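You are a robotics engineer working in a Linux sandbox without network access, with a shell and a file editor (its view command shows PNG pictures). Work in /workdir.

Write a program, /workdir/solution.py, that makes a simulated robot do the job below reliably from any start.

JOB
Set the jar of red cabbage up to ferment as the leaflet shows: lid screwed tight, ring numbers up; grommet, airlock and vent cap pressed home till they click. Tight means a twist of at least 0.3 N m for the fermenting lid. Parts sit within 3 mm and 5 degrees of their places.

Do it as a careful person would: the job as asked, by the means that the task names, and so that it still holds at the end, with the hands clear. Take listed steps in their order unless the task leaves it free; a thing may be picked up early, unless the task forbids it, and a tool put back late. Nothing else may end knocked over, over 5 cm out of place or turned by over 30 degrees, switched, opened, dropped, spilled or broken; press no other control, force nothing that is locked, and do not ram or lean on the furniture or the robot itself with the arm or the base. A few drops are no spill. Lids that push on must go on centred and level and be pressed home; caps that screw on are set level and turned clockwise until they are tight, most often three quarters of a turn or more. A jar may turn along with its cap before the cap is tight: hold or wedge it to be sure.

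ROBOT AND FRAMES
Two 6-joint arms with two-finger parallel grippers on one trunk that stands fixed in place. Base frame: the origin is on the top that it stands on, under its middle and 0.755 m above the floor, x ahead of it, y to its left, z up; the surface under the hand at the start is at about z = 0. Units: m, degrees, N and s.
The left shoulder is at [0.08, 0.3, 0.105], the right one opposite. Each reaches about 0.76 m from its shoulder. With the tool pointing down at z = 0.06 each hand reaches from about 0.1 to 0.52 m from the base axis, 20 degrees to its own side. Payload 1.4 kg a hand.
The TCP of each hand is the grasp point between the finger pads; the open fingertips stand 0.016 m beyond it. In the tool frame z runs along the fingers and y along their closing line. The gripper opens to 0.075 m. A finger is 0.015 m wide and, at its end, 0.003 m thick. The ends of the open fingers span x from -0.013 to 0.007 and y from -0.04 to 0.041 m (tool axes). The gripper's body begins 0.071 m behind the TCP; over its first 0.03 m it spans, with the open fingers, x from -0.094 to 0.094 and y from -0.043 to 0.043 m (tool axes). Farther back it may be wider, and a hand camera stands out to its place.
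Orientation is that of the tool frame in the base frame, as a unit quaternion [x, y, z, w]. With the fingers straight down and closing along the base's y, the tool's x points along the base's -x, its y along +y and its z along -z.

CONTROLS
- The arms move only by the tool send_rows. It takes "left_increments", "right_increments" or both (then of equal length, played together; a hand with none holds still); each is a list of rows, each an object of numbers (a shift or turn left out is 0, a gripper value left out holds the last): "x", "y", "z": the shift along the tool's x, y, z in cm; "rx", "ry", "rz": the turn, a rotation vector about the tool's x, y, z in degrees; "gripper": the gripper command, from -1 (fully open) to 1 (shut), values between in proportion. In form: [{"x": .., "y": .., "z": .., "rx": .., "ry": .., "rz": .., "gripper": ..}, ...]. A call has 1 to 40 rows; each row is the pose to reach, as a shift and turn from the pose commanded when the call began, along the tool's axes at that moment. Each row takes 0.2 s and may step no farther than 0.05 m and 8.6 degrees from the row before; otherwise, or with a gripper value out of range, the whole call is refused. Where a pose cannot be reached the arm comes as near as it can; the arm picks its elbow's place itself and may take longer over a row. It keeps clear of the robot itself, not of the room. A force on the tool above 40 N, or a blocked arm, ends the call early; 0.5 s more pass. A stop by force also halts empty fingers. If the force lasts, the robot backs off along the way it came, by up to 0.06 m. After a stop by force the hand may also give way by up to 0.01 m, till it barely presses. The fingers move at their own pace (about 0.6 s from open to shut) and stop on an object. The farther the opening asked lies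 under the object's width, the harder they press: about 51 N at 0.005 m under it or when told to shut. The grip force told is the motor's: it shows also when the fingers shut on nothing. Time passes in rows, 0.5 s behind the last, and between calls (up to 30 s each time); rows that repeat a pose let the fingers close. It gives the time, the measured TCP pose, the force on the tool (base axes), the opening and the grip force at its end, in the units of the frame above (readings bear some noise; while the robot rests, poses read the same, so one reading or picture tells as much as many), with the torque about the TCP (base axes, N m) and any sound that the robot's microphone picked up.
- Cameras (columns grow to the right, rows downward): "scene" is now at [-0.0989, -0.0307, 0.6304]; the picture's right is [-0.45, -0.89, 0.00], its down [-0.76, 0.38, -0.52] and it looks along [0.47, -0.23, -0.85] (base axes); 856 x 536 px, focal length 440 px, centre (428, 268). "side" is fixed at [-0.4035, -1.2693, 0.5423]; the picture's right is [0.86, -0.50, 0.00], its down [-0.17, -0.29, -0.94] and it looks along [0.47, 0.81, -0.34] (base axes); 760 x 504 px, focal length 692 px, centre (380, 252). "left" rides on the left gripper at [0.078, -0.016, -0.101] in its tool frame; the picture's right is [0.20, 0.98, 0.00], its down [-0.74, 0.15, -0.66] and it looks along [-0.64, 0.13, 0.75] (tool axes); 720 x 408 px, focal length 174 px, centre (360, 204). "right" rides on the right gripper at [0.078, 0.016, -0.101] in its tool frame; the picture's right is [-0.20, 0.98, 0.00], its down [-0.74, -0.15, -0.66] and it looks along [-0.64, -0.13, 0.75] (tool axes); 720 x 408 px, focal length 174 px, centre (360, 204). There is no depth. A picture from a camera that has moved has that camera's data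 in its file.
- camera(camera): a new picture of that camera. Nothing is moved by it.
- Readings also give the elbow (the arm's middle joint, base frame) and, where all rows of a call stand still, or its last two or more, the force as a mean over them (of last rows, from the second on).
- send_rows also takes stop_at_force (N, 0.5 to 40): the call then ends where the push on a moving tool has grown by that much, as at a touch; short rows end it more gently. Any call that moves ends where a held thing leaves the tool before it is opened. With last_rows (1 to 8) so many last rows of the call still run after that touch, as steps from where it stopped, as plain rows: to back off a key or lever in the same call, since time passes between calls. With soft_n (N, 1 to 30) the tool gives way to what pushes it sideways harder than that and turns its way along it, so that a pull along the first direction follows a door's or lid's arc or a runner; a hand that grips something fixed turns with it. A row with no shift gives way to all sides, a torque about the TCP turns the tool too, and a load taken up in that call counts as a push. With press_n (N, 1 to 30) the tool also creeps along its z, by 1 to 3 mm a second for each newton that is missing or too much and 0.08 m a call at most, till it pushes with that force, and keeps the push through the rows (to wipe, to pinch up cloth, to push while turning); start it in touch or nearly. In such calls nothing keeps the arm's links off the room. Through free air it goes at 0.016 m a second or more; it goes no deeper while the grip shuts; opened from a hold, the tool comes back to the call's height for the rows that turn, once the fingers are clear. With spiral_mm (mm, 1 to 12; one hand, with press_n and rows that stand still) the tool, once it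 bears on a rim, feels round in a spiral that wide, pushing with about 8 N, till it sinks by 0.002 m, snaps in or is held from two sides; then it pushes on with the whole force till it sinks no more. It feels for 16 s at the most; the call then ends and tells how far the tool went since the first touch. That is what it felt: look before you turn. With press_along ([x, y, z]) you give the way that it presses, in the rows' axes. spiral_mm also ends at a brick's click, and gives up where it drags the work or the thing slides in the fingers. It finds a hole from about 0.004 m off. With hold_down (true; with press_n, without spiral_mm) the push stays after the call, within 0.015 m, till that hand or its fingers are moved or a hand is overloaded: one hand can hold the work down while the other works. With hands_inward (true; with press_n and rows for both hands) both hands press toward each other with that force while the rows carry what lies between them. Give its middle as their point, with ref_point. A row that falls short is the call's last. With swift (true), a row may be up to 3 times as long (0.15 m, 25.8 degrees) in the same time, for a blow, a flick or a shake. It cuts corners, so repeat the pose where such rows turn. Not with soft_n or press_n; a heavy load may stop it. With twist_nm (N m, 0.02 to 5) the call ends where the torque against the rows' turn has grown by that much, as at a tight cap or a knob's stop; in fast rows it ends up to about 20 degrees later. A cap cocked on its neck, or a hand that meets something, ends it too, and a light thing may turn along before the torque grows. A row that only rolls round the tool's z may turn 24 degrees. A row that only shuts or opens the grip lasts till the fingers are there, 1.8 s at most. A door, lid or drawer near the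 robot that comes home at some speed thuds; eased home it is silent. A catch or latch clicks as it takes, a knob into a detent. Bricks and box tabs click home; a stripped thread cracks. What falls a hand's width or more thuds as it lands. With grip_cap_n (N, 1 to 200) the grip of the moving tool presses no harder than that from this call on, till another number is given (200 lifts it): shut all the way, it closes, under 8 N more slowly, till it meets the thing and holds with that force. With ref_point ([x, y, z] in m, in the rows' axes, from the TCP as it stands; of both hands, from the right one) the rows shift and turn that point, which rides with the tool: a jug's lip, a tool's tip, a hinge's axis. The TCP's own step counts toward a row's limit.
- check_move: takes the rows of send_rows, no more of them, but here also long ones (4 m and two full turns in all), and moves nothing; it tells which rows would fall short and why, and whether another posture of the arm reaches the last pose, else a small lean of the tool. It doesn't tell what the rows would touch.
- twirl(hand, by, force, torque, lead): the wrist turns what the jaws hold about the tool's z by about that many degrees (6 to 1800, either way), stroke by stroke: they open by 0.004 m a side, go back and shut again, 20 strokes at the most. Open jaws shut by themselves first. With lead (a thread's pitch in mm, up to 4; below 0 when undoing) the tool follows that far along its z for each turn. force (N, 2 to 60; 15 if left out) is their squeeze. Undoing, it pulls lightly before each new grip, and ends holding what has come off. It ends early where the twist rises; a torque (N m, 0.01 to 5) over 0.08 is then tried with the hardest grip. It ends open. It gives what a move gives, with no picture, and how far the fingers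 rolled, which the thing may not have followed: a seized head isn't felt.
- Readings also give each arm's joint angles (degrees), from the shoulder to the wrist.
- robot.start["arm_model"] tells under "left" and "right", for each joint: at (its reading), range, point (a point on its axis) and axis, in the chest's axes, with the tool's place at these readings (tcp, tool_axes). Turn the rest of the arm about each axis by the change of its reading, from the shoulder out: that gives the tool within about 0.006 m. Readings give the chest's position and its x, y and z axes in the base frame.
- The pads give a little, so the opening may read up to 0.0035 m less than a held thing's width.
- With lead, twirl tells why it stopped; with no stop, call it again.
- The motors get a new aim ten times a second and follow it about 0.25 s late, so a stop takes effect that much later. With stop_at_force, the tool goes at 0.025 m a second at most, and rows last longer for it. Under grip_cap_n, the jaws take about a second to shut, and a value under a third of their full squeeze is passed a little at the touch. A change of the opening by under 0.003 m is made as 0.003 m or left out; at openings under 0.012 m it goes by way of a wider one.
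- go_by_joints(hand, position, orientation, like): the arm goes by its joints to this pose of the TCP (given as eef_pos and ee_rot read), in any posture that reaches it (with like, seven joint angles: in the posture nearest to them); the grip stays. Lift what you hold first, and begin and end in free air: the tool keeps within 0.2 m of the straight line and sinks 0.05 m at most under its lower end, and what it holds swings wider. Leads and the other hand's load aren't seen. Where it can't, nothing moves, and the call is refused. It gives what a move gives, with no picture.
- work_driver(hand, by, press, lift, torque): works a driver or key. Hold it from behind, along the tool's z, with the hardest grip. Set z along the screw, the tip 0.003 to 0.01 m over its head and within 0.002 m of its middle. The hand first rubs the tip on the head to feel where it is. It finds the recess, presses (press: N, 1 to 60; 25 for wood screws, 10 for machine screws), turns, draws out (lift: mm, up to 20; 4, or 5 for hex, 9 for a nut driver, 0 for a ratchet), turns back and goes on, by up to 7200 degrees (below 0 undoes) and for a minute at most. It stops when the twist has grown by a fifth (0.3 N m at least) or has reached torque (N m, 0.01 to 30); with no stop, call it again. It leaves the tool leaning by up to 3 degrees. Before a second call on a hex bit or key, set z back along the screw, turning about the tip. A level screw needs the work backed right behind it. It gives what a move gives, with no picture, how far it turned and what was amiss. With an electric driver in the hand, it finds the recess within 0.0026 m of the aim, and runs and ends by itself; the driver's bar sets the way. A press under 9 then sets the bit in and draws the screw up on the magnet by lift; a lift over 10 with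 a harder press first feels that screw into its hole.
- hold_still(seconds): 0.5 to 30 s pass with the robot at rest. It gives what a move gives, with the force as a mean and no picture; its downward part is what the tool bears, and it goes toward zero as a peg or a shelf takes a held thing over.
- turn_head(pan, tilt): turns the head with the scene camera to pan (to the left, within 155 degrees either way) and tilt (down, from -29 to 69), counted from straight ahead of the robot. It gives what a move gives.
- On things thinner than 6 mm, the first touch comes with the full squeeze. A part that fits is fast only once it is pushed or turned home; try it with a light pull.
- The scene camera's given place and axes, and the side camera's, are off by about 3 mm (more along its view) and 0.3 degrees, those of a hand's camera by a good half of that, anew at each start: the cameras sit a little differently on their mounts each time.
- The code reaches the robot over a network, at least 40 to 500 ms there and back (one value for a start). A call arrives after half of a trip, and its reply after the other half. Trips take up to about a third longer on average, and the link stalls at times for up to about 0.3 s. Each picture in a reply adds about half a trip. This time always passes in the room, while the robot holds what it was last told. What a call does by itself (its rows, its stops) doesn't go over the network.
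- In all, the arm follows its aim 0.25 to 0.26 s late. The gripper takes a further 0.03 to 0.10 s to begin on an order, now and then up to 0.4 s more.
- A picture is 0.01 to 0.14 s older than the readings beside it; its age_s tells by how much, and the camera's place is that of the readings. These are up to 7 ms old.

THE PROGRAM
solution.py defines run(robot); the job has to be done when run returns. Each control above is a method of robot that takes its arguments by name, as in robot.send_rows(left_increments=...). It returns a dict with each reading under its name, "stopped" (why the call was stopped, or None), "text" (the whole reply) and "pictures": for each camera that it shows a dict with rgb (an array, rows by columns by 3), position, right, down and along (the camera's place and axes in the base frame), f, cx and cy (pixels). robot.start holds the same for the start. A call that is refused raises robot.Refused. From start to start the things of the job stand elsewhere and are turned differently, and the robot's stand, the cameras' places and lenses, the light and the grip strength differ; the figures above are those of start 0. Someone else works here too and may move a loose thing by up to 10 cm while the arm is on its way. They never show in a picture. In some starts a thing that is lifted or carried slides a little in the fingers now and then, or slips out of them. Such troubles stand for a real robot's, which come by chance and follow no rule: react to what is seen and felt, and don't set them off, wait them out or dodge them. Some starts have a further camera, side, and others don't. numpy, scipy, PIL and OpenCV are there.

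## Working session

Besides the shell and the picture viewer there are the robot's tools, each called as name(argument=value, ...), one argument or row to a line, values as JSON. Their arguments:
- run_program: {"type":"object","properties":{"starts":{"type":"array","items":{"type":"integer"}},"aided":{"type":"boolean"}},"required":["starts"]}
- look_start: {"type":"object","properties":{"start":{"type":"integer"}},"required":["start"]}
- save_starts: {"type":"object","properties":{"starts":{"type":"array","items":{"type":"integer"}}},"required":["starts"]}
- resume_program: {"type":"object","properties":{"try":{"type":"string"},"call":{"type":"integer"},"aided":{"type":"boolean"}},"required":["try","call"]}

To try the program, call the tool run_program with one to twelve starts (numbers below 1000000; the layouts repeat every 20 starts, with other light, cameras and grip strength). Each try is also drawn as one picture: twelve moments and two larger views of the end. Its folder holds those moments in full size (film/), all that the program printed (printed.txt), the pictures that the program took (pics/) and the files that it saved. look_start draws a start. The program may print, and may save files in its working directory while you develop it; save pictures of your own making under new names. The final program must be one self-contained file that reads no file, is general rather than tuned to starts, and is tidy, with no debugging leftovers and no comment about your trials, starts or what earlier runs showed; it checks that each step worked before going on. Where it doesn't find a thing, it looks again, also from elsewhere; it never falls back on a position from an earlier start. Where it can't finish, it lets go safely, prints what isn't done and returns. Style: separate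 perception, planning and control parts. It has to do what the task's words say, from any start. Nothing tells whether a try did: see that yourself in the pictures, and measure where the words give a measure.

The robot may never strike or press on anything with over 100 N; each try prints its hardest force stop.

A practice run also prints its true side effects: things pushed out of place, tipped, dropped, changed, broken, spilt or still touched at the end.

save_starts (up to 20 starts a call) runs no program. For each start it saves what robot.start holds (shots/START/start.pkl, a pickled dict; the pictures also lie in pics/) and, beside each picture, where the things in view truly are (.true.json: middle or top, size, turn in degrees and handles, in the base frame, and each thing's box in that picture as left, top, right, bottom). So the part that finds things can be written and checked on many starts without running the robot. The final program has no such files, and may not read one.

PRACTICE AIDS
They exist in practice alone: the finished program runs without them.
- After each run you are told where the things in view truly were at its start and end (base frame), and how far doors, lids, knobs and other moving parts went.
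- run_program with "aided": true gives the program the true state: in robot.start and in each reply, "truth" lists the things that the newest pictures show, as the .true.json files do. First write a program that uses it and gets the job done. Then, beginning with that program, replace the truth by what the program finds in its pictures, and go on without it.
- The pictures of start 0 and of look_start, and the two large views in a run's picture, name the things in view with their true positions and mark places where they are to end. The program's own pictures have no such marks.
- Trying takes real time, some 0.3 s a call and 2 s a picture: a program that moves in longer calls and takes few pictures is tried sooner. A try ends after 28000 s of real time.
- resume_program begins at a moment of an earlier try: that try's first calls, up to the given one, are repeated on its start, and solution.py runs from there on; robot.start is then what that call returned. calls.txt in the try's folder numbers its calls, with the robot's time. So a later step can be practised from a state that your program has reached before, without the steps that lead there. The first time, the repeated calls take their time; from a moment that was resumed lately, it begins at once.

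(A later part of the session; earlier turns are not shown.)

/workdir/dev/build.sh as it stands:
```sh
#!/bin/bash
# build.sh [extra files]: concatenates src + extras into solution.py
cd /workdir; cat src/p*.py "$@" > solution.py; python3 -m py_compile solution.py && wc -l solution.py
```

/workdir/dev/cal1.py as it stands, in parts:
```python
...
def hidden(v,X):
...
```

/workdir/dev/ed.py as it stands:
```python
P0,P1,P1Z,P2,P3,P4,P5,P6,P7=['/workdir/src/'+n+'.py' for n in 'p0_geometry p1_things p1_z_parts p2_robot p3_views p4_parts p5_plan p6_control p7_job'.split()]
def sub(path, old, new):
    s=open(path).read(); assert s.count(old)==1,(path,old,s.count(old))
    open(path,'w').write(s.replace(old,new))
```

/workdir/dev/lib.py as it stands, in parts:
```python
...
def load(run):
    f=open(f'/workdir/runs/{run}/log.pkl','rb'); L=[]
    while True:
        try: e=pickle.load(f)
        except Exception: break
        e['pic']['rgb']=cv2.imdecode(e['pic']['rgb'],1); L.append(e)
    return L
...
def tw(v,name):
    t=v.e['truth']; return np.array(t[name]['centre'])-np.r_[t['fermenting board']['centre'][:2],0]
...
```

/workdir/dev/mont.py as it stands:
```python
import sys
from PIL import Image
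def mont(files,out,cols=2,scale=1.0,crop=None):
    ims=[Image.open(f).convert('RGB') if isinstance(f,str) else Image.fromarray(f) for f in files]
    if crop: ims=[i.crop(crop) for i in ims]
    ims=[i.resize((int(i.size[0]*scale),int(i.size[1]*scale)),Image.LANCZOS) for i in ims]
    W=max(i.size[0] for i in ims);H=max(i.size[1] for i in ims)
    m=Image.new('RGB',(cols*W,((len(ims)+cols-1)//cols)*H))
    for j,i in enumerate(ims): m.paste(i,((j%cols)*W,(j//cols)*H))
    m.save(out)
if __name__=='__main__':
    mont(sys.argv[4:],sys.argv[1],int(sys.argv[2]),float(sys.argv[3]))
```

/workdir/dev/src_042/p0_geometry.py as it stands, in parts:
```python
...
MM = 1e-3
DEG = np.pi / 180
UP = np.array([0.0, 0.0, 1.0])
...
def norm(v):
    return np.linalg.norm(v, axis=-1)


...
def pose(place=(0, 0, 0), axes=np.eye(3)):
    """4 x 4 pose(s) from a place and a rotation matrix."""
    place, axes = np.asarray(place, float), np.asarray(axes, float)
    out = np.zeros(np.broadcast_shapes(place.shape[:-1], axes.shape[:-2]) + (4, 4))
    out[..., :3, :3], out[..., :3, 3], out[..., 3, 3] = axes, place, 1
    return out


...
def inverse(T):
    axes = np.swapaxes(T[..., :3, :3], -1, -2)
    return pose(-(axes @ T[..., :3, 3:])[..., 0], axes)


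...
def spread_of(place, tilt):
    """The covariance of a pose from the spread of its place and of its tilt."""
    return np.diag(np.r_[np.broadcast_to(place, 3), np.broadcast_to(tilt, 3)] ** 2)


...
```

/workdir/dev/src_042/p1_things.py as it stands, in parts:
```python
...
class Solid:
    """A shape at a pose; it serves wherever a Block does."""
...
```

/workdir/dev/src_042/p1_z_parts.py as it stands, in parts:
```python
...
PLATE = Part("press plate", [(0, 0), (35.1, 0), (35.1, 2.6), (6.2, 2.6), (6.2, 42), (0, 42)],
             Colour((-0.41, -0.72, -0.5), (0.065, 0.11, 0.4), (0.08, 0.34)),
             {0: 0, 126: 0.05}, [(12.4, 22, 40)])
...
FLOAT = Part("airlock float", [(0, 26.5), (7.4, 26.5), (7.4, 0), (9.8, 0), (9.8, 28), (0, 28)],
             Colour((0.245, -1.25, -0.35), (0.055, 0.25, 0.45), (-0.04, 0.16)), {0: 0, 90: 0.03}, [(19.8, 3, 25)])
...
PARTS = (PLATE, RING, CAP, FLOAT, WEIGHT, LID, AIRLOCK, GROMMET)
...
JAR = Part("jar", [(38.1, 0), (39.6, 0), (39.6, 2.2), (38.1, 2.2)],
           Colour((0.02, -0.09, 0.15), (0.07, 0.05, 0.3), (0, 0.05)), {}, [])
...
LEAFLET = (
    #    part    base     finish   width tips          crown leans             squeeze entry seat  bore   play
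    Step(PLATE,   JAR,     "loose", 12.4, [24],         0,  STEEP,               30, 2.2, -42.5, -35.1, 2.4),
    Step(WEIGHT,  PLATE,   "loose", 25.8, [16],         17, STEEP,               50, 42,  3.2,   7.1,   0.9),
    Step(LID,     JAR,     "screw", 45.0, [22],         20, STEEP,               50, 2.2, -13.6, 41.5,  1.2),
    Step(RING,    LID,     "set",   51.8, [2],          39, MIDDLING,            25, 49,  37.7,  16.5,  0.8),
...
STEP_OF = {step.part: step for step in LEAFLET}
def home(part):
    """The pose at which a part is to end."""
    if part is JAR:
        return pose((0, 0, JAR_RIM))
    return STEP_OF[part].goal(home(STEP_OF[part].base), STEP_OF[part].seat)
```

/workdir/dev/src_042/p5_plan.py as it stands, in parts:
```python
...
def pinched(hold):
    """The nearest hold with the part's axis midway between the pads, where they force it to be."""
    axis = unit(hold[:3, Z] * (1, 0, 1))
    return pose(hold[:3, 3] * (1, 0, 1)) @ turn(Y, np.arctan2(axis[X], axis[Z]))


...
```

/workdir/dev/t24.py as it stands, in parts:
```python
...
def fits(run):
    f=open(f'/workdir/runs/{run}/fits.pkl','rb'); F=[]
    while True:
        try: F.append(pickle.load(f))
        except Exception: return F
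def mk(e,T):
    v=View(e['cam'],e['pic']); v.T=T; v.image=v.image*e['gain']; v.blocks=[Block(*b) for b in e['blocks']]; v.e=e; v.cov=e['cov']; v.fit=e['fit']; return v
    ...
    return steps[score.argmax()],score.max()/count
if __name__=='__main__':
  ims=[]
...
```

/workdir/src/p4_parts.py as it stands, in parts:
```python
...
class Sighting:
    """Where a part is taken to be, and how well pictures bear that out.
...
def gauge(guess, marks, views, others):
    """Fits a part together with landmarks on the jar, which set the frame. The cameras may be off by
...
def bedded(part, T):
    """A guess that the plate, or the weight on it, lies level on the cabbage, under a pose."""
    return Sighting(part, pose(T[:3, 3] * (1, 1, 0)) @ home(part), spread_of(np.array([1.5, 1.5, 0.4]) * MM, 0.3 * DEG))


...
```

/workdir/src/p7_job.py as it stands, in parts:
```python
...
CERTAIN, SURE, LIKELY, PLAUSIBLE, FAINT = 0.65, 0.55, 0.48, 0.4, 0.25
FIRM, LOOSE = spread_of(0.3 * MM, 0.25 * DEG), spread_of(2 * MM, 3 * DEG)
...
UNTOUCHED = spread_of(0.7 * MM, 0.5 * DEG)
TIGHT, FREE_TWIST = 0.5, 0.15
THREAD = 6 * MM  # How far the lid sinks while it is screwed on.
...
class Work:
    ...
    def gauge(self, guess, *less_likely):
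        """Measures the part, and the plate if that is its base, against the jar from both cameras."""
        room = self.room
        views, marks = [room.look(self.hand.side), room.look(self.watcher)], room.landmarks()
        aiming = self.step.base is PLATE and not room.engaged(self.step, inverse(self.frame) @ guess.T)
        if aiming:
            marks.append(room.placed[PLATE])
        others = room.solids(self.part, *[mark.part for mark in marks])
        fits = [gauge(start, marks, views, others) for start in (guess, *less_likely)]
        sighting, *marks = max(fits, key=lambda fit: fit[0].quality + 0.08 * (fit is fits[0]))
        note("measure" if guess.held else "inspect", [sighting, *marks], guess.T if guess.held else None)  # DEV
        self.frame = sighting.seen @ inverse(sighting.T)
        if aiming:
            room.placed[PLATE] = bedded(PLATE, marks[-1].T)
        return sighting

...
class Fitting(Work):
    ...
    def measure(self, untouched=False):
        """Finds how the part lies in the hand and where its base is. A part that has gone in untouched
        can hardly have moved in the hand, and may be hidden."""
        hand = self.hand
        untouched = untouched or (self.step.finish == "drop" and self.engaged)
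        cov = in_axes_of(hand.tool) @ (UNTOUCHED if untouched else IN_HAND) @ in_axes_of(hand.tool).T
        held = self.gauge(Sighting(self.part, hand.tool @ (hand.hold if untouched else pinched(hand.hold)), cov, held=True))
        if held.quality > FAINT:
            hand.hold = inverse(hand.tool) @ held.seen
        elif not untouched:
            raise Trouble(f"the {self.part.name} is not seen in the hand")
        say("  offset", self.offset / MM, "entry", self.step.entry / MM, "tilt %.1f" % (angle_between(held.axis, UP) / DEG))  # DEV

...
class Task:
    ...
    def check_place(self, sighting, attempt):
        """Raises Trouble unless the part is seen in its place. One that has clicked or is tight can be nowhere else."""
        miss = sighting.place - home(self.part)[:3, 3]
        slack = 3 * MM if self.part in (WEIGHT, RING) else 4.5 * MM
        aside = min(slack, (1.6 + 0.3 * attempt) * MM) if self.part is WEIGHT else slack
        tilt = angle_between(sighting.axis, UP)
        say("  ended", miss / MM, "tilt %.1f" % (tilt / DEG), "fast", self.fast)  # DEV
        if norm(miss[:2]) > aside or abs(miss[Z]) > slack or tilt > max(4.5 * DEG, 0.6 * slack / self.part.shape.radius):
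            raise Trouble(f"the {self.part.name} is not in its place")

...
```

```bash
cd /workdir; cp solution.py dev/exp_049.py; cp dev/final_043.py solution.py; python3 dev/t95.py 049 start | cut -c1-150 | grep -v "^[0-9]* strokes" | head -90; for s in 404 424 444 464 324 400 408 415; do echo "-- $s"; awk '/== fermenting lid/{p=1} /turned/{p=0} p' runs/049_start$s/log.txt | grep -E "measure|lowered|let go|TROUBLE|STOP" | cut -c1-170;  awk '/== stoneware/{p=1} /== fermenting lid/{p=0} p' runs/049_start$s/log.txt | grep -E "inspect" | cut -c1-170; done
```

```text
--- 049_start324
154 ease/release/strokes               jar [1 1] plate [0 0] weight [1 0] lid [  1   0 149] yaw [-91, -104, -8, 67] tilt [0, 0, 0, 0]
--- 049_start400
135 grip/release/strokes cap200        jar [1 0] plate [0 0] weight [0 0] lid [  1   0 150] yaw [-91, 35, 138, -155] tilt [0, 0, 0, 0]
184 ease/release/leave                 jar [0 0] plate [-1  0] weight [0 0] lid [  0   0 146] yaw [-95, 32, 134, 164] tilt [0, 0, 0, 0]
--- 049_start404
171 ease/release/strokes               jar [0 0] plate [ 2 -1] weight [ 2 -1] lid [  1   0 149] yaw [-91, -93, -3, 151] tilt [0, 0, 0, 0]
172 grip/release/strokes cap200        jar [0 0] plate [ 2 -1] weight [2 0] lid [  0   0 149] yaw [-91, -93, -3, 151] tilt [0, 0, 0, 0]
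206 grip/release/strokes cap200        jar [0 0] plate [ 2 -1] weight [2 0] lid [  0   0 146] yaw [-92, -94, -4, -127] tilt [0, 0, 0, 0]
--- 049_start408
140 travel/try_move/move               jar [0 0] plate [0 0] weight [0 0] lid [  0   0 152] yaw [-90, -77, 45, -155] tilt [0, 0, 0, 0]
155 grip/take_again/strokes cap5       jar [0 0] plate [0 0] weight [ 0 -1] lid [  0   0 150] yaw [-90, -77, 44, 86] tilt [0, 0, 0, 0]
--- 049_start415
191 ease/release/strokes               jar [0 0] plate [0 0] weight [0 0] lid [  0   0 151] yaw [-90, -58, 89, -165] tilt [0, 0, 0, 0]
207 ease/release/strokes               jar [0 0] plate [0 1] weight [0 0] lid [  0   0 149] yaw [-91, -58, 88, 71] tilt [0, 0, 0, 0]
--- 049_start424
172 grip/take_again/strokes cap5       jar [0 0] plate [-1  0] weight [-1  0] lid [  0   0 147] yaw [-91, -104, -22, 21] tilt [0, 0, 0, 0]
173 grip/take/take_again cap50         jar [0 0] plate [-1  1] weight [-1  0] lid [  0   0 147] yaw [-91, -104, -22, 21] tilt [0, 0, 0, 0]
187 grip/take_again/strokes cap5       jar [0 1] plate [0 1] weight [0 0] lid [  0   1 146] yaw [-91, -104, -23, -112] tilt [0, 0, 0, 0]
190 picture/gauge/measure              jar [0 1] plate [0 1] weight [0 0] lid [  0   1 146] yaw [-92, -105, -23, -112] tilt [0, 0, 0, 0]
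--- 049_start444
141 ease/release/strokes               jar [0 0] plate [-1  0] weight [1 0] lid [  0   0 151] yaw [-91, -103, -15, -64] tilt [0, 0, 0, 0]
142 grip/release/strokes cap200        jar [0 1] plate [-1  0] weight [1 0] lid [  0   1 150] yaw [-91, -103, -15, -64] tilt [0, 0, 0, 0]
144 grip/take_again/strokes cap5       jar [0 1] plate [-1  1] weight [0 0] lid [  0   1 150] yaw [-91, -103, -15, -64] tilt [0, 0, 0, 0]
171 grip/release/strokes cap200        jar [0 1] plate [0 0] weight [1 0] lid [  0   1 147] yaw [-91, -103, -15, 22] tilt [0, 0, 0, 0]
174 grip/take/take_again cap50         jar [0 0] plate [0 0] weight [1 0] lid [  0   0 147] yaw [-91, -103, -15, 22] tilt [0, 0, 0, 0]
--- 049_start464
163 ease/release/strokes               jar [0 0] plate [0 1] weight [0 0] lid [  0   0 147] yaw [-91, -103, -10, -71] tilt [0, 0, 0, 0]
strokes                                  calls 273 jar changes 18 content changes 83
ease/release/strokes                     calls  31 jar changes  0 content changes  8
grip/take_again/strokes cap5             calls  31 jar changes  0 content changes  4
grip/release/strokes cap200              calls  31 jar changes  3 content changes  3
travel/try_move/move                     calls  42 jar changes  0 content changes  1
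grip/take/take_again cap50               calls  39 jar changes  1 content changes  1
ease/release/leave                       calls   8 jar changes  0 content changes  1
-- 404
  measure c130 pics [53, 54] lid q0.63 (m0.58 s0.67 sh1.8) at [  1.4  -1.2 184.6] tilt 0.2 | true [  2.  -2. 185.] tilt 1 moved [ 0.11 -0.09  0.23  0.67  0.24]
  measure c133 pics [55, 56] lid q0.64 (m0.54 s0.70 sh1.8) at [ -0.2  -2.7 170.9] tilt 1.0 | true [  0.  -1. 171.] tilt 1 moved [ 0.06  0.6  -0.25  0.37  0.59]
  lowered None [-0.05 -0.08 -4.17] [2.1, -2.6, 2.6]
  measure c138 pics [57, 58] lid q0.71 (m0.61 s0.77 sh1.7) at [ -1.4  -0.3 155.7] tilt 0.4 | true [ -1.   1. 155.] tilt 0 moved [-0.47 -0.4   0.51  0.47 -0.56]
  let go true [  0.   0. 152.] tilt 0
  measure c146 pics [59, 60] lid q0.68 (m0.58 s0.75 sh1.7) at [ -0.6  -1.2 152.3] tilt 0.7 | true [  0.   0. 152.] tilt 0 moved [-0.71  0.18  0.45  0.59 -0.02]
  inspect c114 pics [48, 49] weight q0.69 (m0.48 s0.84 sh1.8) at [  1.1  -0.7 111.3] tilt 0.2 | true [  1.  -1. 111.] tilt 0
-- 424
  measure c112 pics [45, 46] lid q0.62 (m0.50 s0.70 sh1.7) at [  1.8   2.7 182.8] tilt 1.5 | true [  2.   2. 183.] tilt 1 moved [0.44 0.56 1.7  1.23 0.34]
  measure c115 pics [47, 48] lid q0.59 (m0.47 s0.67 sh1.7) at [  0.2  -1.3 171.5] tilt 0.8 | true [  0.   0. 172.] tilt 1 moved [-0.09  0.51 -0.86  0.65  0.68]
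  lowered None [ 0.1  -0.42 -2.53] [2.2, -3.3, 1.2]
  measure c123 pics [49, 50] lid q0.63 (m0.52 s0.71 sh1.7) at [ -1.2   0.3 157.5] tilt 0.6 | true [  0.   1. 157.] tilt 1 moved [ 0.06  0.18  0.62  0.55 -0.36]
  let go true [  0.   0. 152.] tilt 0
  measure c131 pics [51, 52] lid q0.67 (m0.58 s0.73 sh1.7) at [ -0.8  -1.  152.3] tilt 0.5 | true [  0.   0. 152.] tilt 0 moved [-0.5  -0.69  0.45  0.95 -0.2 ]
  inspect c98 pics [40, 41] weight q0.68 (m0.57 s0.75 sh1.8) at [ -0.5  -0.3 111. ] tilt 0.3 | true [ -1.   0. 111.] tilt 0
-- 444
  measure c113 pics [45, 46] lid q0.59 (m0.52 s0.63 sh1.6) at [  0.8  -0.9 187.1] tilt 1.5 | true [  1.  -1. 187.] tilt 0 moved [ 0.15  0.68  1.    1.14 -0.67]
  measure c116 pics [47, 48] lid q0.60 (m0.50 s0.67 sh1.7) at [ -1.7  -3.4 169.4] tilt 0.8 | true [ -2.  -2. 170.] tilt 1 moved [-0.51 -0.63 -1.89  0.62  0.54]
  lowered None [-0.42 -0.49 -4.32] [2.4, -4.0, 2.0]
  measure c124 pics [49, 50] lid q0.64 (m0.56 s0.69 sh1.7) at [ -1.4  -0.6 156.4] tilt 0.4 | true [ -1.   1. 156.] tilt 1 moved [-1.38  0.06  1.83  0.69 -0.14]
  let go true [  0.   0. 152.] tilt 0
  measure c133 pics [51, 52] lid q0.63 (m0.56 s0.68 sh1.7) at [ -0.9  -1.8 152.6] tilt 0.8 | true [  0.   0. 152.] tilt 0 moved [-1.1   0.16  0.68  1.49 -0.3 ]
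  inspect c97 pics [40, 41] weight q0.74 (m0.59 s0.84 sh1.8) at [  0.4  -0.1 111.2] tilt 0.3 | true [  1.   0. 111.] tilt 0
-- 464
  measure c107 pics [45, 46] lid q0.64 (m0.49 s0.74 sh1.6) at [  0.3  -0.3 182.8] tilt 1.0 | true [  1.   0. 183.] tilt 1 moved [-0.08 -0.18  1.09  0.59  0.63]
  measure c110 pics [47, 48] lid q0.59 (m0.47 s0.66 sh1.6) at [ -0.3  -0.7 170.6] tilt 0.8 | true [  0.   0. 171.] tilt 1 moved [-0.32  0.26 -0.38  0.2   0.59]
  lowered None [-0.13  0.33 -3.05] [1.5, -3.7, 1.2]
  measure c117 pics [49, 50] lid q0.65 (m0.51 s0.75 sh1.6) at [ -0.1  -0.2 156.4] tilt 0.3 | true [  0.   1. 157.] tilt 0 moved [-0.06  0.12  0.1   0.33 -0.24]
  let go true [  0.   0. 152.] tilt 0
  measure c123 pics [51, 52] lid q0.64 (m0.55 s0.70 sh1.6) at [ -0.2  -1.  151.2] tilt 0.6 | true [  0.   0. 152.] tilt 0 moved [-0.34 -1.09 -0.54  0.39  0.27]
  inspect c93 pics [40, 41] weight q0.74 (m0.61 s0.82 sh1.7) at [  0.   -0.1 111.2] tilt 0.4 | true [  0.   0. 111.] tilt 0
-- 324
  measure c112 pics [48, 49] lid q0.59 (m0.51 s0.65 sh1.8) at [ -1.    0.3 183. ] tilt 1.1 | true [  0.   0. 183.] tilt 1 moved [-2.49 -0.25  1.08  0.88  0.54]
  measure c115 pics [50, 51] lid q0.63 (m0.53 s0.71 sh1.8) at [ -0.7  -2.4 172.4] tilt 0.8 | true [  0.   0. 172.] tilt 1 moved [-0.82 -0.46 -0.96  0.66  0.63]
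  lowered None [-1.38 -1.62 -2.88] [2.1, -2.5, 1.9]
  measure c123 pics [52, 53] lid q0.61 (m0.53 s0.66 sh1.7) at [ -1.    0.8 156.6] tilt 0.6 | true [  0.   2. 156.] tilt 1 moved [ 0.41  0.81  1.07  0.48 -0.23]
  let go true [  0.   0. 152.] tilt 0
  measure c130 pics [54, 55] lid q0.65 (m0.59 s0.70 sh1.7) at [ -0.9  -1.1 152.3] tilt 0.7 | true [  0.   0. 152.] tilt 0 moved [-0.44 -0.05  0.16  0.73 -0.11]
  inspect c98 pics [43, 44] weight q0.76 (m0.62 s0.86 sh1.7) at [  0.3  -0.3 111.1] tilt 0.4 | true [  0.   0. 111.] tilt 0
-- 400
  measure c108 pics [45, 46] lid q0.61 (m0.54 s0.66 sh1.5) at [  1.8  -1.2 186.8] tilt 0.4 | true [  1.  -1. 187.] tilt 1 moved [-2.73 -0.56 -0.35 -0.26  0.2 ]
  measure c111 pics [47, 48] lid q0.62 (m0.50 s0.70 sh1.6) at [  0.5   0.  173.8] tilt 1.0 | true [  0.   0. 174.] tilt 1 moved [-0.09 -0.92 -0.99 -0.38  0.52]
  lowered None [ 0.08 -0.65 -2.82] [1.4, 1.2, 1.9]
  measure c117 pics [49, 50] lid q0.63 (m0.50 s0.71 sh1.7) at [ -1.3   1.  156.1] tilt 0.5 | true [ -1.   0. 157.] tilt 1 moved [ 0.38  0.66 -0.02 -0.06 -0.19]
  let go true [  0.   0. 152.] tilt 0
  measure c124 pics [51, 52] lid q0.52 (m0.43 s0.58 sh1.7) at [ -1.6   1.9 151.9] tilt 0.9 | true [  0.   0. 152.] tilt 0 moved [ 0.24 -0.67 -0.12 -0.58  0.62]
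  inspect c93 pics [40, 41] weight q0.75 (m0.56 s0.87 sh1.8) at [  0.1   0.2 111.1] tilt 0.4 | true [  0.   0. 111.] tilt 0
-- 408
  measure c121 pics [49, 50] lid q0.59 (m0.50 s0.65 sh1.6) at [  1.7  -0.6 191.2] tilt 1.0 | true [  3.   0. 191.] tilt 0 moved [ 0.89  0.63  1.5   0.41 -0.32]
  measure c124 pics [51, 52] lid q0.56 (m0.44 s0.64 sh1.7) at [ -0.2  -2.  169.3] tilt 0.8 | true [  0.   0. 169.] tilt 1 moved [-1.88 -0.02 -0.56  0.59  0.67]
  lowered None [ 0.42 -0.24 -2.75] [1.2, -4.9, 1.2]
  measure c132 pics [53, 54] lid q0.60 (m0.44 s0.70 sh1.7) at [ -1.    0.2 157.1] tilt 0.5 | true [  0.   1. 157.] tilt 1 moved [-0.26  0.11  0.16  0.22 -0.07]
  let go true [  0.   0. 152.] tilt 0
  measure c139 pics [55, 56] lid q0.55 (m0.47 s0.61 sh1.7) at [ -1.7  -2.  152.6] tilt 0.6 | true [  0.   0. 152.] tilt 0 moved [-1.19  1.13  0.28  1.34 -0.45]
  inspect c107 pics [44, 45] weight q0.66 (m0.43 s0.81 sh1.8) at [  0.   -0.8 111. ] tilt 0.2 | true [  0.  -1. 111.] tilt 0
-- 415
  measure c162 pics [64, 65] lid q0.55 (m0.48 s0.60 sh1.8) at [  5.   -1.1 183.9] tilt 1.3 | true [  6.  -1. 184.] tilt 1 moved [ 4.64  0.56 -5.74  0.9  -0.37]
  measure c165 pics [66, 67] lid q0.61 (m0.50 s0.69 sh1.8) at [  0.2  -0.9 169.4] tilt 0.7 | true [  0.  -1. 170.] tilt 0 moved [-1.39  0.67  0.31  0.91  0.09]
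  lowered None [-0.92  0.37 -5.21] [2.5, -4.4, 3.0]
  measure c173 pics [68, 69] lid q0.65 (m0.52 s0.73 sh1.8) at [ -1.9  -0.7 154.8] tilt 0.2 | true [ -1.   0. 155.] tilt 1 moved [ 0.   -0.44  0.29  0.53 -0.3 ]
  let go true [  0.   0. 152.] tilt 0
  measure c183 pics [70, 71] lid q0.58 (m0.49 s0.64 sh1.7) at [ -1.   -0.4 151.8] tilt 0.7 | true [  0.   0. 152.] tilt 0 moved [-1.25 -0.57  0.16  1.42  0.11]
  inspect c148 pics [59, 60] weight q0.72 (m0.58 s0.81 sh1.8) at [  0.2  -0.3 111.1] tilt 0.1 | true [  0.   0. 111.] tilt 0
```

```bash
cd /workdir && cp -r src dev/src_049
cat > dev/t98.py <<'EOF'
"""held measures: do slid guesses find a slid part, and do they ever win wrongly?"""
from t24 import fits,mk
from lib import *
import lib; lib.say=lambda *a:None
from multiprocessing import Pool
P={p.name:p for p in(*PARTS,JAR)}
def job(run):
    L=load(run); out=[]; count={}; rng=np.random.default_rng(0)
    for f in fits(run):
        if f['label']!='measure' or len(f['views'])<2: continue
        name,T,q=f['parts'][0]; p=P[name]; k=count[name]=count.get(name,-1)+1
        if k>2 or (k==2 and p in(PLATE,FLOAT)): continue
        ns=sorted(f['views']); V=[mk(L[n],L[n]['T']) for n in ns]; true=tw(V[0],name)
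        marks=[bedded(PLATE,S) if n==PLATE.name else Sighting(P[n],home(P[n]),FIRM) for n,S,_ in f['parts'][1:]]
        done=[s.part for s in LEAFLET[:LEAFLET.index(STEP_OF[p])]]; others=[Solid(o.shape,home(o)) for o in done if o not in [m.part for m in marks]]
        seen=V[0].T@inverse(f['views'][ns[0]])@T; seen=pose(true-T[:3,3])@seen if norm(true-T[:3,3])>4.5*MM else seen
        cov=spread_of(np.array([1.7,1.7,1.9])*MM,2*DEG); res={}
        jit=np.r_[rng.normal(size=2)*1.0,0]*MM
        for up in (-18,-9,0,4,9,13,18,22) if k==0 else (-18,-9,0):
            t=time.process_time(); s=gauge(Sighting(p,pose(jit+up*MM*UP)@seen,cov,held=True),marks,V,others)[0]
            res[up]=(s.quality,norm(s.place-true)/MM,time.process_time()-t)
        out.append((run,name,k,res))
    return out
if __name__=='__main__':
    runs=sorted(os.path.basename(d) for a in sys.argv[1:] for d in glob.glob('/workdir/runs/'+a))
    R=sum(Pool(2).map(job,runs,1),[]); pickle.dump(R,open('/workdir/dev/slid.pkl','wb')); print(len(R))
EOF
cd dev && export OMP_NUM_THREADS=1 OPENBLAS_NUM_THREADS=1 && time timeout 570 python3 t98.py '042_*' 046_start424 040_start156
```

```text
206
real	3m11.382s
user	5m50.546s
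sys	0m0.861s
```

```bash
cd /workdir/dev && cat > t99.py <<'EOF'
import pickle,numpy as np,collections
R=pickle.load(open('slid.pkl','rb'))
print('cpu',np.mean([v[2] for r in R for v in r[3].values()]))
for name in dict.fromkeys(r[1] for r in R):
    rs=[r for r in R if r[1]==name]; first=[r for r in rs if r[2]==0]
    wrong=[(r[0][-3:],r[2],round(r[3][0][0],2),round(r[3][u][0],2),round(r[3][u][1],1)) for r in rs for u in(-9,-18) if r[3][u][0]>r[3][0][0]+.03 and r[3][u][1]>3]
    print(name,len(rs),'q0 min %.2f'%min(r[3][0][0] for r in rs),'err0 max %.1f'%max(r[3][0][1] for r in rs),'wrong wins',wrong)
    for up in(4,9,13,18,22):
        bad=[r[3][up][0] for r in first if r[3][up][1]>3.5]; print('   slid',up,'missed %d/%d'%(len(bad),len(first)),np.round(sorted(bad),2))
EOF
python3 t99.py
```

```text
cpu 0.33940793579355477
press plate 20 q0 min 0.70 err0 max 2.0 wrong wins []
   slid 4 missed 0/10 []
   slid 9 missed 0/10 []
   slid 13 missed 3/10 [0.35 0.37 0.41]
   slid 18 missed 7/10 [0.14 0.21 0.24 0.26 0.27 0.31 0.49]
   slid 22 missed 10/10 [0.12 0.13 0.15 0.16 0.17 0.18 0.18 0.19 0.2  0.29]
stoneware weight 30 q0 min 0.56 err0 max 1.3 wrong wins []
   slid 4 missed 0/10 []
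   slid 9 missed 0/10 []
   slid 13 missed 1/10 [0.39]
   slid 18 missed 10/10 [0.23 0.24 0.24 0.26 0.26 0.3  0.3  0.31 0.34 0.39]
   slid 22 missed 10/10 [0.12 0.17 0.19 0.21 0.24 0.24 0.28 0.31 0.31 0.34]
fermenting lid 30 q0 min 0.51 err0 max 2.7 wrong wins []
   slid 4 missed 1/10 [0.5]
   slid 9 missed 4/10 [0.35 0.44 0.49 0.56]
   slid 13 missed 4/10 [0.28 0.29 0.31 0.55]
   slid 18 missed 10/10 [0.22 0.24 0.24 0.25 0.27 0.28 0.32 0.32 0.34 0.38]
   slid 22 missed 10/10 [0.17 0.18 0.22 0.26 0.27 0.29 0.29 0.32 0.32 0.37]
day counter ring 27 q0 min 0.51 err0 max 1.8 wrong wins []
   slid 4 missed 0/9 []
   slid 9 missed 0/9 []
   slid 13 missed 2/9 [0.53 0.58]
   slid 18 missed 1/9 [0.27]
   slid 22 missed 9/9 [0.14 0.14 0.15 0.15 0.17 0.17 0.19 0.24 0.33]
grommet 27 q0 min 0.32 err0 max 3.2 wrong wins [('198', 0, np.float64(0.48), np.float64(0.52), np.float64(3.7))]
   slid 4 missed 1/9 [0.28]
   slid 9 missed 4/9 [0.32 0.33 0.36 0.39]
   slid 13 missed 1/9 [0.46]
   slid 18 missed 8/9 [0.19 0.2  0.22 0.29 0.3  0.34 0.38 0.41]
   slid 22 missed 9/9 [0.14 0.14 0.24 0.3  0.32 0.32 0.33 0.37 0.37]
airlock 27 q0 min 0.50 err0 max 4.0 wrong wins []
   slid 4 missed 0/9 []
   slid 9 missed 3/9 [0.39 0.41 0.53]
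   slid 13 missed 5/9 [0.36 0.39 0.4  0.43 0.57]
   slid 18 missed 8/9 [0.33 0.35 0.38 0.38 0.38 0.41 0.42 0.44]
   slid 22 missed 9/9 [0.28 0.3  0.31 0.33 0.37 0.39 0.4  0.42 0.46]
airlock float 18 q0 min 0.71 err0 max 1.7 wrong wins []
   slid 4 missed 0/9 []
   slid 9 missed 1/9 [0.45]
   slid 13 missed 2/9 [0.41 0.49]
   slid 18 missed 9/9 [0.29 0.31 0.33 0.35 0.36 0.37 0.39 0.4  0.47]
   slid 22 missed 9/9 [0.21 0.29 0.29 0.3  0.32 0.33 0.36 0.37 0.37]
vent cap 27 q0 min 0.61 err0 max 1.7 wrong wins []
   slid 4 missed 0/9 []
   slid 9 missed 1/9 [0.6]
   slid 13 missed 1/9 [0.52]
   slid 18 missed 9/9 [0.12 0.19 0.2  0.23 0.24 0.24 0.28 0.29 0.31]
   slid 22 missed 9/9 [0.11 0.14 0.19 0.19 0.19 0.2  0.24 0.26 0.27]
```

```bash
cd /workdir && python3 - <<'EOF'
import sys; sys.path.insert(0,'/workdir/dev')
from ed import *
sub(P7,'''        fits = [gauge(start, marks, views, others) for start in (guess, *less_likely)]
''','''        fits = [gauge(guess, marks, views, others)]
        if fits[0][0].quality < CERTAIN:
            fits += [gauge(start, marks, views, others) for start in less_likely]
''')
sub(P7,'''        """Finds how the part lies in the hand and where its base is. A part that has gone in untouched
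        can hardly have moved in the hand, and may be hidden."""
''','''        """Finds how the part lies in the hand and where its base is. A part that hangs free may have slid
        down. One that has gone in untouched can hardly have moved in the hand, and may be hidden."""
''')
sub(P7,'''        held = self.gauge(Sighting(self.part, hand.tool @ (hand.hold if untouched else pinched(hand.hold)), cov, held=True))
''','''        T, slides = hand.tool @ (hand.hold if untouched else pinched(hand.hold)), [0] if self.engaged else SLIDES
        held = self.gauge(*[Sighting(self.part, pose(-slide * UP) @ T, cov, held=True) for slide in slides])
''')
sub(P7,'''TIGHT, FREE_TWIST''','''SLIDES = np.array([0, 7, 14, 21]) * MM
TIGHT, FREE_TWIST''')
sub(P7,'(1.6 + 0.3 * attempt) * MM','(1.3 + 0.3 * attempt) * MM')
EOF
dev/build.sh dev/hooks.py; export OMP_NUM_THREADS=1 OPENBLAS_NUM_THREADS=1; sed -n 30,200p dev/mock.py; cat dev/mock_more.py | head -60
```

```text
3191 solution.py
        s.start=st; s.r={k:v for k,v in st.items() if k!='pictures'}; s.n=0; s.held={}; s.turn=0; s.snapped=set(); s.gap=1; s.step=None
        s.cmd={h:pose(st[h+'_eef_pos'],Rotation.from_quat(st[h+'_ee_rot']).as_matrix()) for h in SIDES}
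    def put(s,h,T):
        s.r=dict(s.r,**{h+'_eef_pos':T[:3,3].copy(),h+'_ee_rot':Rotation.from_matrix(T[:3,:3]).as_quat()},stopped=None,heard=None); s.n+=1
    def camera(s,camera): s.n+=1; return {'pictures':{camera:st['pictures'][camera]}}
    def turn_head(s,**k): return s.r
    def go_by_joints(s,hand,position,orientation):
        s.cmd[hand]=pose(position,Rotation.from_quat(orientation).as_matrix()); s.put(hand,s.cmd[hand]); return s.r
    def send_rows(s,grip_cap_n=None,**k):
        (key,rows),=k.items(); h=key.split('_')[0]; hand=RIG.hands[h]; last=np.eye(4); assert 0<len(rows)<=40
        for r in rows:
            T=pose(np.array([r['x'],r['y'],r['z']])/100,spin(np.array([r['rx'],r['ry'],r['rz']])*DEG)); d=difference(T,last); last=T
            assert np.isfinite(T).all()
            if norm(d[:3])>.05 or norm(d[3:])>8.6*DEG: print('REFUSED',norm(d[:3]),norm(d[3:])/DEG); raise s.Refused('step')
        before=hand.tool; T=s.cmd[h]=s.cmd[h]@last; s.put(h,T); RIG.readings=s.r; g=rows[-1].get('gripper'); p=s.step and s.step.part
        if h in s.held:
            if g is None and fault(.01) and not s.step.engaged(home(s.step.base),W[p]): say('FAULT slide'); s.held[h]=s.held[h]@turn(Y,rng.normal()*10*DEG)@pose((0,0,-2*MM))
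            W[p]=hand.tool@s.held[h]; o=s.step.offset(home(s.step.base),W[p])
            if norm(o[:2])<.012:
                floor=s.step.seat+(np.clip(1-s.turn/(520*DEG),0,1)*6*MM if p is LID else 0) if not fault(.1) or s.step.engaged(home(s.step.base),before@s.held[h]) else s.step.entry
                if o[2]<floor: s.put(h,pose(UP*(floor-o[2]))@T); RIG.readings=s.r; W[p]=hand.tool@s.held[h]
                if p is LID and o[2]<-.004: s.turn-=difference(hand.tool,before)[5]; s.r[h+'_moment']=np.array([0,0,.13+max(0,s.turn-520*DEG)*2.5]); s.r[h+'_wrist_force']=np.zeros(3)
            elif g is None and fault(.03): say('FAULT slip'); del s.held[h]; scatter(p); s.r.update({'stopped':'left the tool',h+'_grip_width':0.0})
        if g is not None:
            w=(1-g)/2*.075
            if g<1 and s.held.pop(h,None) is not None and W[p][2,3]<.06: W[p]=settled(p,W[p])
            if g<1 and p is FLOAT and s.step.engaged(home(AIRLOCK),W[p]): W[p]=home(p)
            if g==1 and h in s.held: w=s.r[h+'_grip_width']
            elif g==1 and p and norm(W[p][:3,3]-hand.tool[:3,3])<.06 and not fault(.05):
                w=round((s.r[h+'_grip_width']-WIDTH[0])*0+WIDTH[0],4); s.held[h]=inverse(hand.tool)@W[p]
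            s.r[h+'_grip_width']=w
        elif fault(.003): say('FAULT stop'); s.r['stopped']='force'; s.cmd[h]=hand.arm.forward(hand.q)
        if hand.load.any() and getattr(s,'force',0)>18 and p not in s.snapped and not fault(.2): s.snapped.add(p); s.r['heard']='snap'
        if ROOM: s.gap=min(s.gap,hand.body.gaps(hand.q,[o for o in ROOM.obstacles(hand,p,s.step and s.step.base) if o is not BOARD and o is not JAR_WALL and o is not CABBAGE])[0,:-1].min())
        return s.r
R=Robot(); ROOM=None; WIDTH=[0]
_take=Room.take
def take(self,hand,part,hold,width): WIDTH[0]=width; return _take(self,hand,part,hold,width)
Room.take=take
_push=Work.push
def push(self,f): R.force=f; _push(self,f); R.force=0
Work.push=push
_follow=Hand.follow
def follow(self,*a,**k):
    global STIFFNESS
    STIFFNESS=_ST*1e6
    try: _follow(self,*a,**k)
    finally: STIFFNESS=_ST
Hand.follow=follow
_press=Hand.press
def press(self,q,point,force): self.follow(q[None],self.model.torques(q,point,force))
Hand.press=press
def anchor(self,picture):
    self.base=pose(-b); self.models={h:ArmModel(self.arms[h],self.base,self.lenses[h].told) for h in SIDES}; self.models['scene']=HeadModel(self.base); return True
Sight.anchor=anchor
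_ri=Room.__init__
def ri(self,rig):
    global RIG,ROOM; _ri(self,rig); RIG,ROOM=rig,self
Room.__init__=ri
def view(self,name,picture,joints,openings,things=()):
    v=View(name,picture); v.T,v.cov=self.models[name].predict(v.told if name=='scene' else joints[name]); v.fit=1; v.n=0; return v
Sight.view=view
def seen(p,q=.8,noise=.4):
    s=Sighting(p,nudged(W[p],rng.normal(size=6)*np.repeat([noise*MM,noise*DEG],3)),LOOSE); s.match=s.sharp=q; s.shown=2; s.ends_told=True; return s
def search(part,views,*a,**k): return None if fault(.2) else seen(part)
def look_over(known,view,earlier,others):
    if fault(.1) and W[known.part][2,3]<.06: say('FAULT moved'); scatter(known.part)
    return seen(known.part) if norm(W[known.part][:3,3]-known.place)<.02 else None
def examine(part,views,spot,others,*a): return seen(part,.8 if norm(W[part][:3,3]-spot)<.02 else .2)
sunk_float=lambda views: W[FLOAT] if norm((W[FLOAT]-home(FLOAT))[:3,3])<.004 else None
def gauge(guess,marks,views,others): return [seen(guess.part,.8 if norm(W[guess.part][:3,3]-guess.place)<.015 and not fault(.03) else .1)]+[seen(PLATE) if m.part is PLATE else m for m in marks]
exec(open('/workdir/dev/mock_more.py').read())
t0=time.time(); run(R); print('%.0f s'%(time.time()-t0))
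def search_jar(part,views,others): return seen(part) if W[part][2,3]>.07 else None
_s=search
def search(part,views,*a,**k): return None if W[part][2,3]>.07 else _s(part,views)
```

```bash
cd /workdir && export OMP_NUM_THREADS=1 OPENBLAS_NUM_THREADS=1; (for a in "4 0 0" "4 1 1" "7 1 2"; do timeout 250 python3 dev/mock.py $a 2>&1 | grep -v "^==" | cut -c1-160 | tail -12; echo; done > /tmp/m1.txt &  for a in "1 1 3" "12 1 4" "9 1 5"; do timeout 250 python3 dev/mock.py $a 2>&1 | grep -v "^==" | cut -c1-160| tail -12; echo; done > /tmp/m2.txt; wait); cat /tmp/m1.txt /tmp/m2.txt
```

```text
TROUBLE Traceback (most recent call last):
  File "<string>", line 3053, in secure
  File "<string>", line 2538, in move_aside
  File "<string>", line 2506, in seize
  File "/workdir/dev/mock.py", line 67, in take
    def take(self,hand,part,hold,width): WIDTH[0]=width; return _take(self,hand,part,hold,width)
                                                                ~~~~~^^^^^^^^^^^^^^^^^^^^^^^^^^^
  File "<string>", line 2259, in take
Trouble: the fingers did not close on the airlock

END calls 513 [0.5 0.3 0.5 0.6 0.2 0.3 0.  0.3] turn 535 snapped 3 min gap -2
43 s

FAULT moved
  setting down at [-40.  200.   31.1] [-0.5  0.9  0. ] cost 6.776259312727859
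FAULT slip
TROUBLE left the tool [ -68. -273.   31.] 
  LOST vent cap
  setting down at [-40.  200.   31.1] [-0.5  0.9  0. ] cost 6.287887893047649
FAULT moved
FAULT moved
FAULT moved
  setting down at [-40.  200.   31.1] [-0.5  0.9 -0. ] cost 6.7859409409961176
END calls 687 [0.8 0.2 0.5 0.4 0.9 0.2 0.  0.7] turn 541 snapped 3 min gap 0
83 s

FAULT stop
TROUBLE force [  0.  -1. 146.] 
  setting down at [ -70. -130.   17.] [-0.  0.  1.] cost 5.9083899539769735
FAULT moved
END calls 454 [0.3 0.6 0.7 0.3 0.2 0.2 0.  0.1] turn 540 snapped 3 min gap 3
41 s

FAULT slip
TROUBLE left the tool [ 49. 259.  33.] 
  LOST press plate
FAULT stop
TROUBLE force [  0.  -0. 156.] 
FAULT stop
TROUBLE force [ -1.   0. 150.] 
TROUBLE the left arm finds no free way [ -99. -218.   26.] 
FAULT moved
END calls 505 [0.7 0.7 0.7 0.7 0.6 0.2 0.  0.6] turn 533 snapped 3 min gap 3
38 s

TROUBLE no hand can take the press plate [-82.  88.  30.] 
FAULT stop
TROUBLE force [  0.  -0. 113.] 
FAULT moved
FAULT moved
TROUBLE the day counter ring could not be passed to the other hand [-54. -33. 265.] 
  setting down at [ -70.  -130.    37.9] [ 0.5  0.9 -0. ] cost 46.28268963876779
FAULT slip
TROUBLE left the tool [-33. 257.  38.] 
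  LOST day counter ring
FAULT stop
TROUBLE force [-33. 257.  38.] 

FAULT stop
TROUBLE force [  0.   1. 171.] 
TROUBLE the airlock is not seen in the hand [ -1.  -0. 245.] 
  setting down at [  10. -190.   27.] [ 0.5 -0.9  0. ] cost 4.409973433736274
FAULT moved
FAULT slip
TROUBLE left the tool [-99.  69.  26.] 
  LOST airlock float
FAULT moved
FAULT slide
END calls 679 [0.9 0.2 0.4 1.2 0.7 0.3 0.  0.1] turn 542 snapped 3 min gap 3
124 s
```

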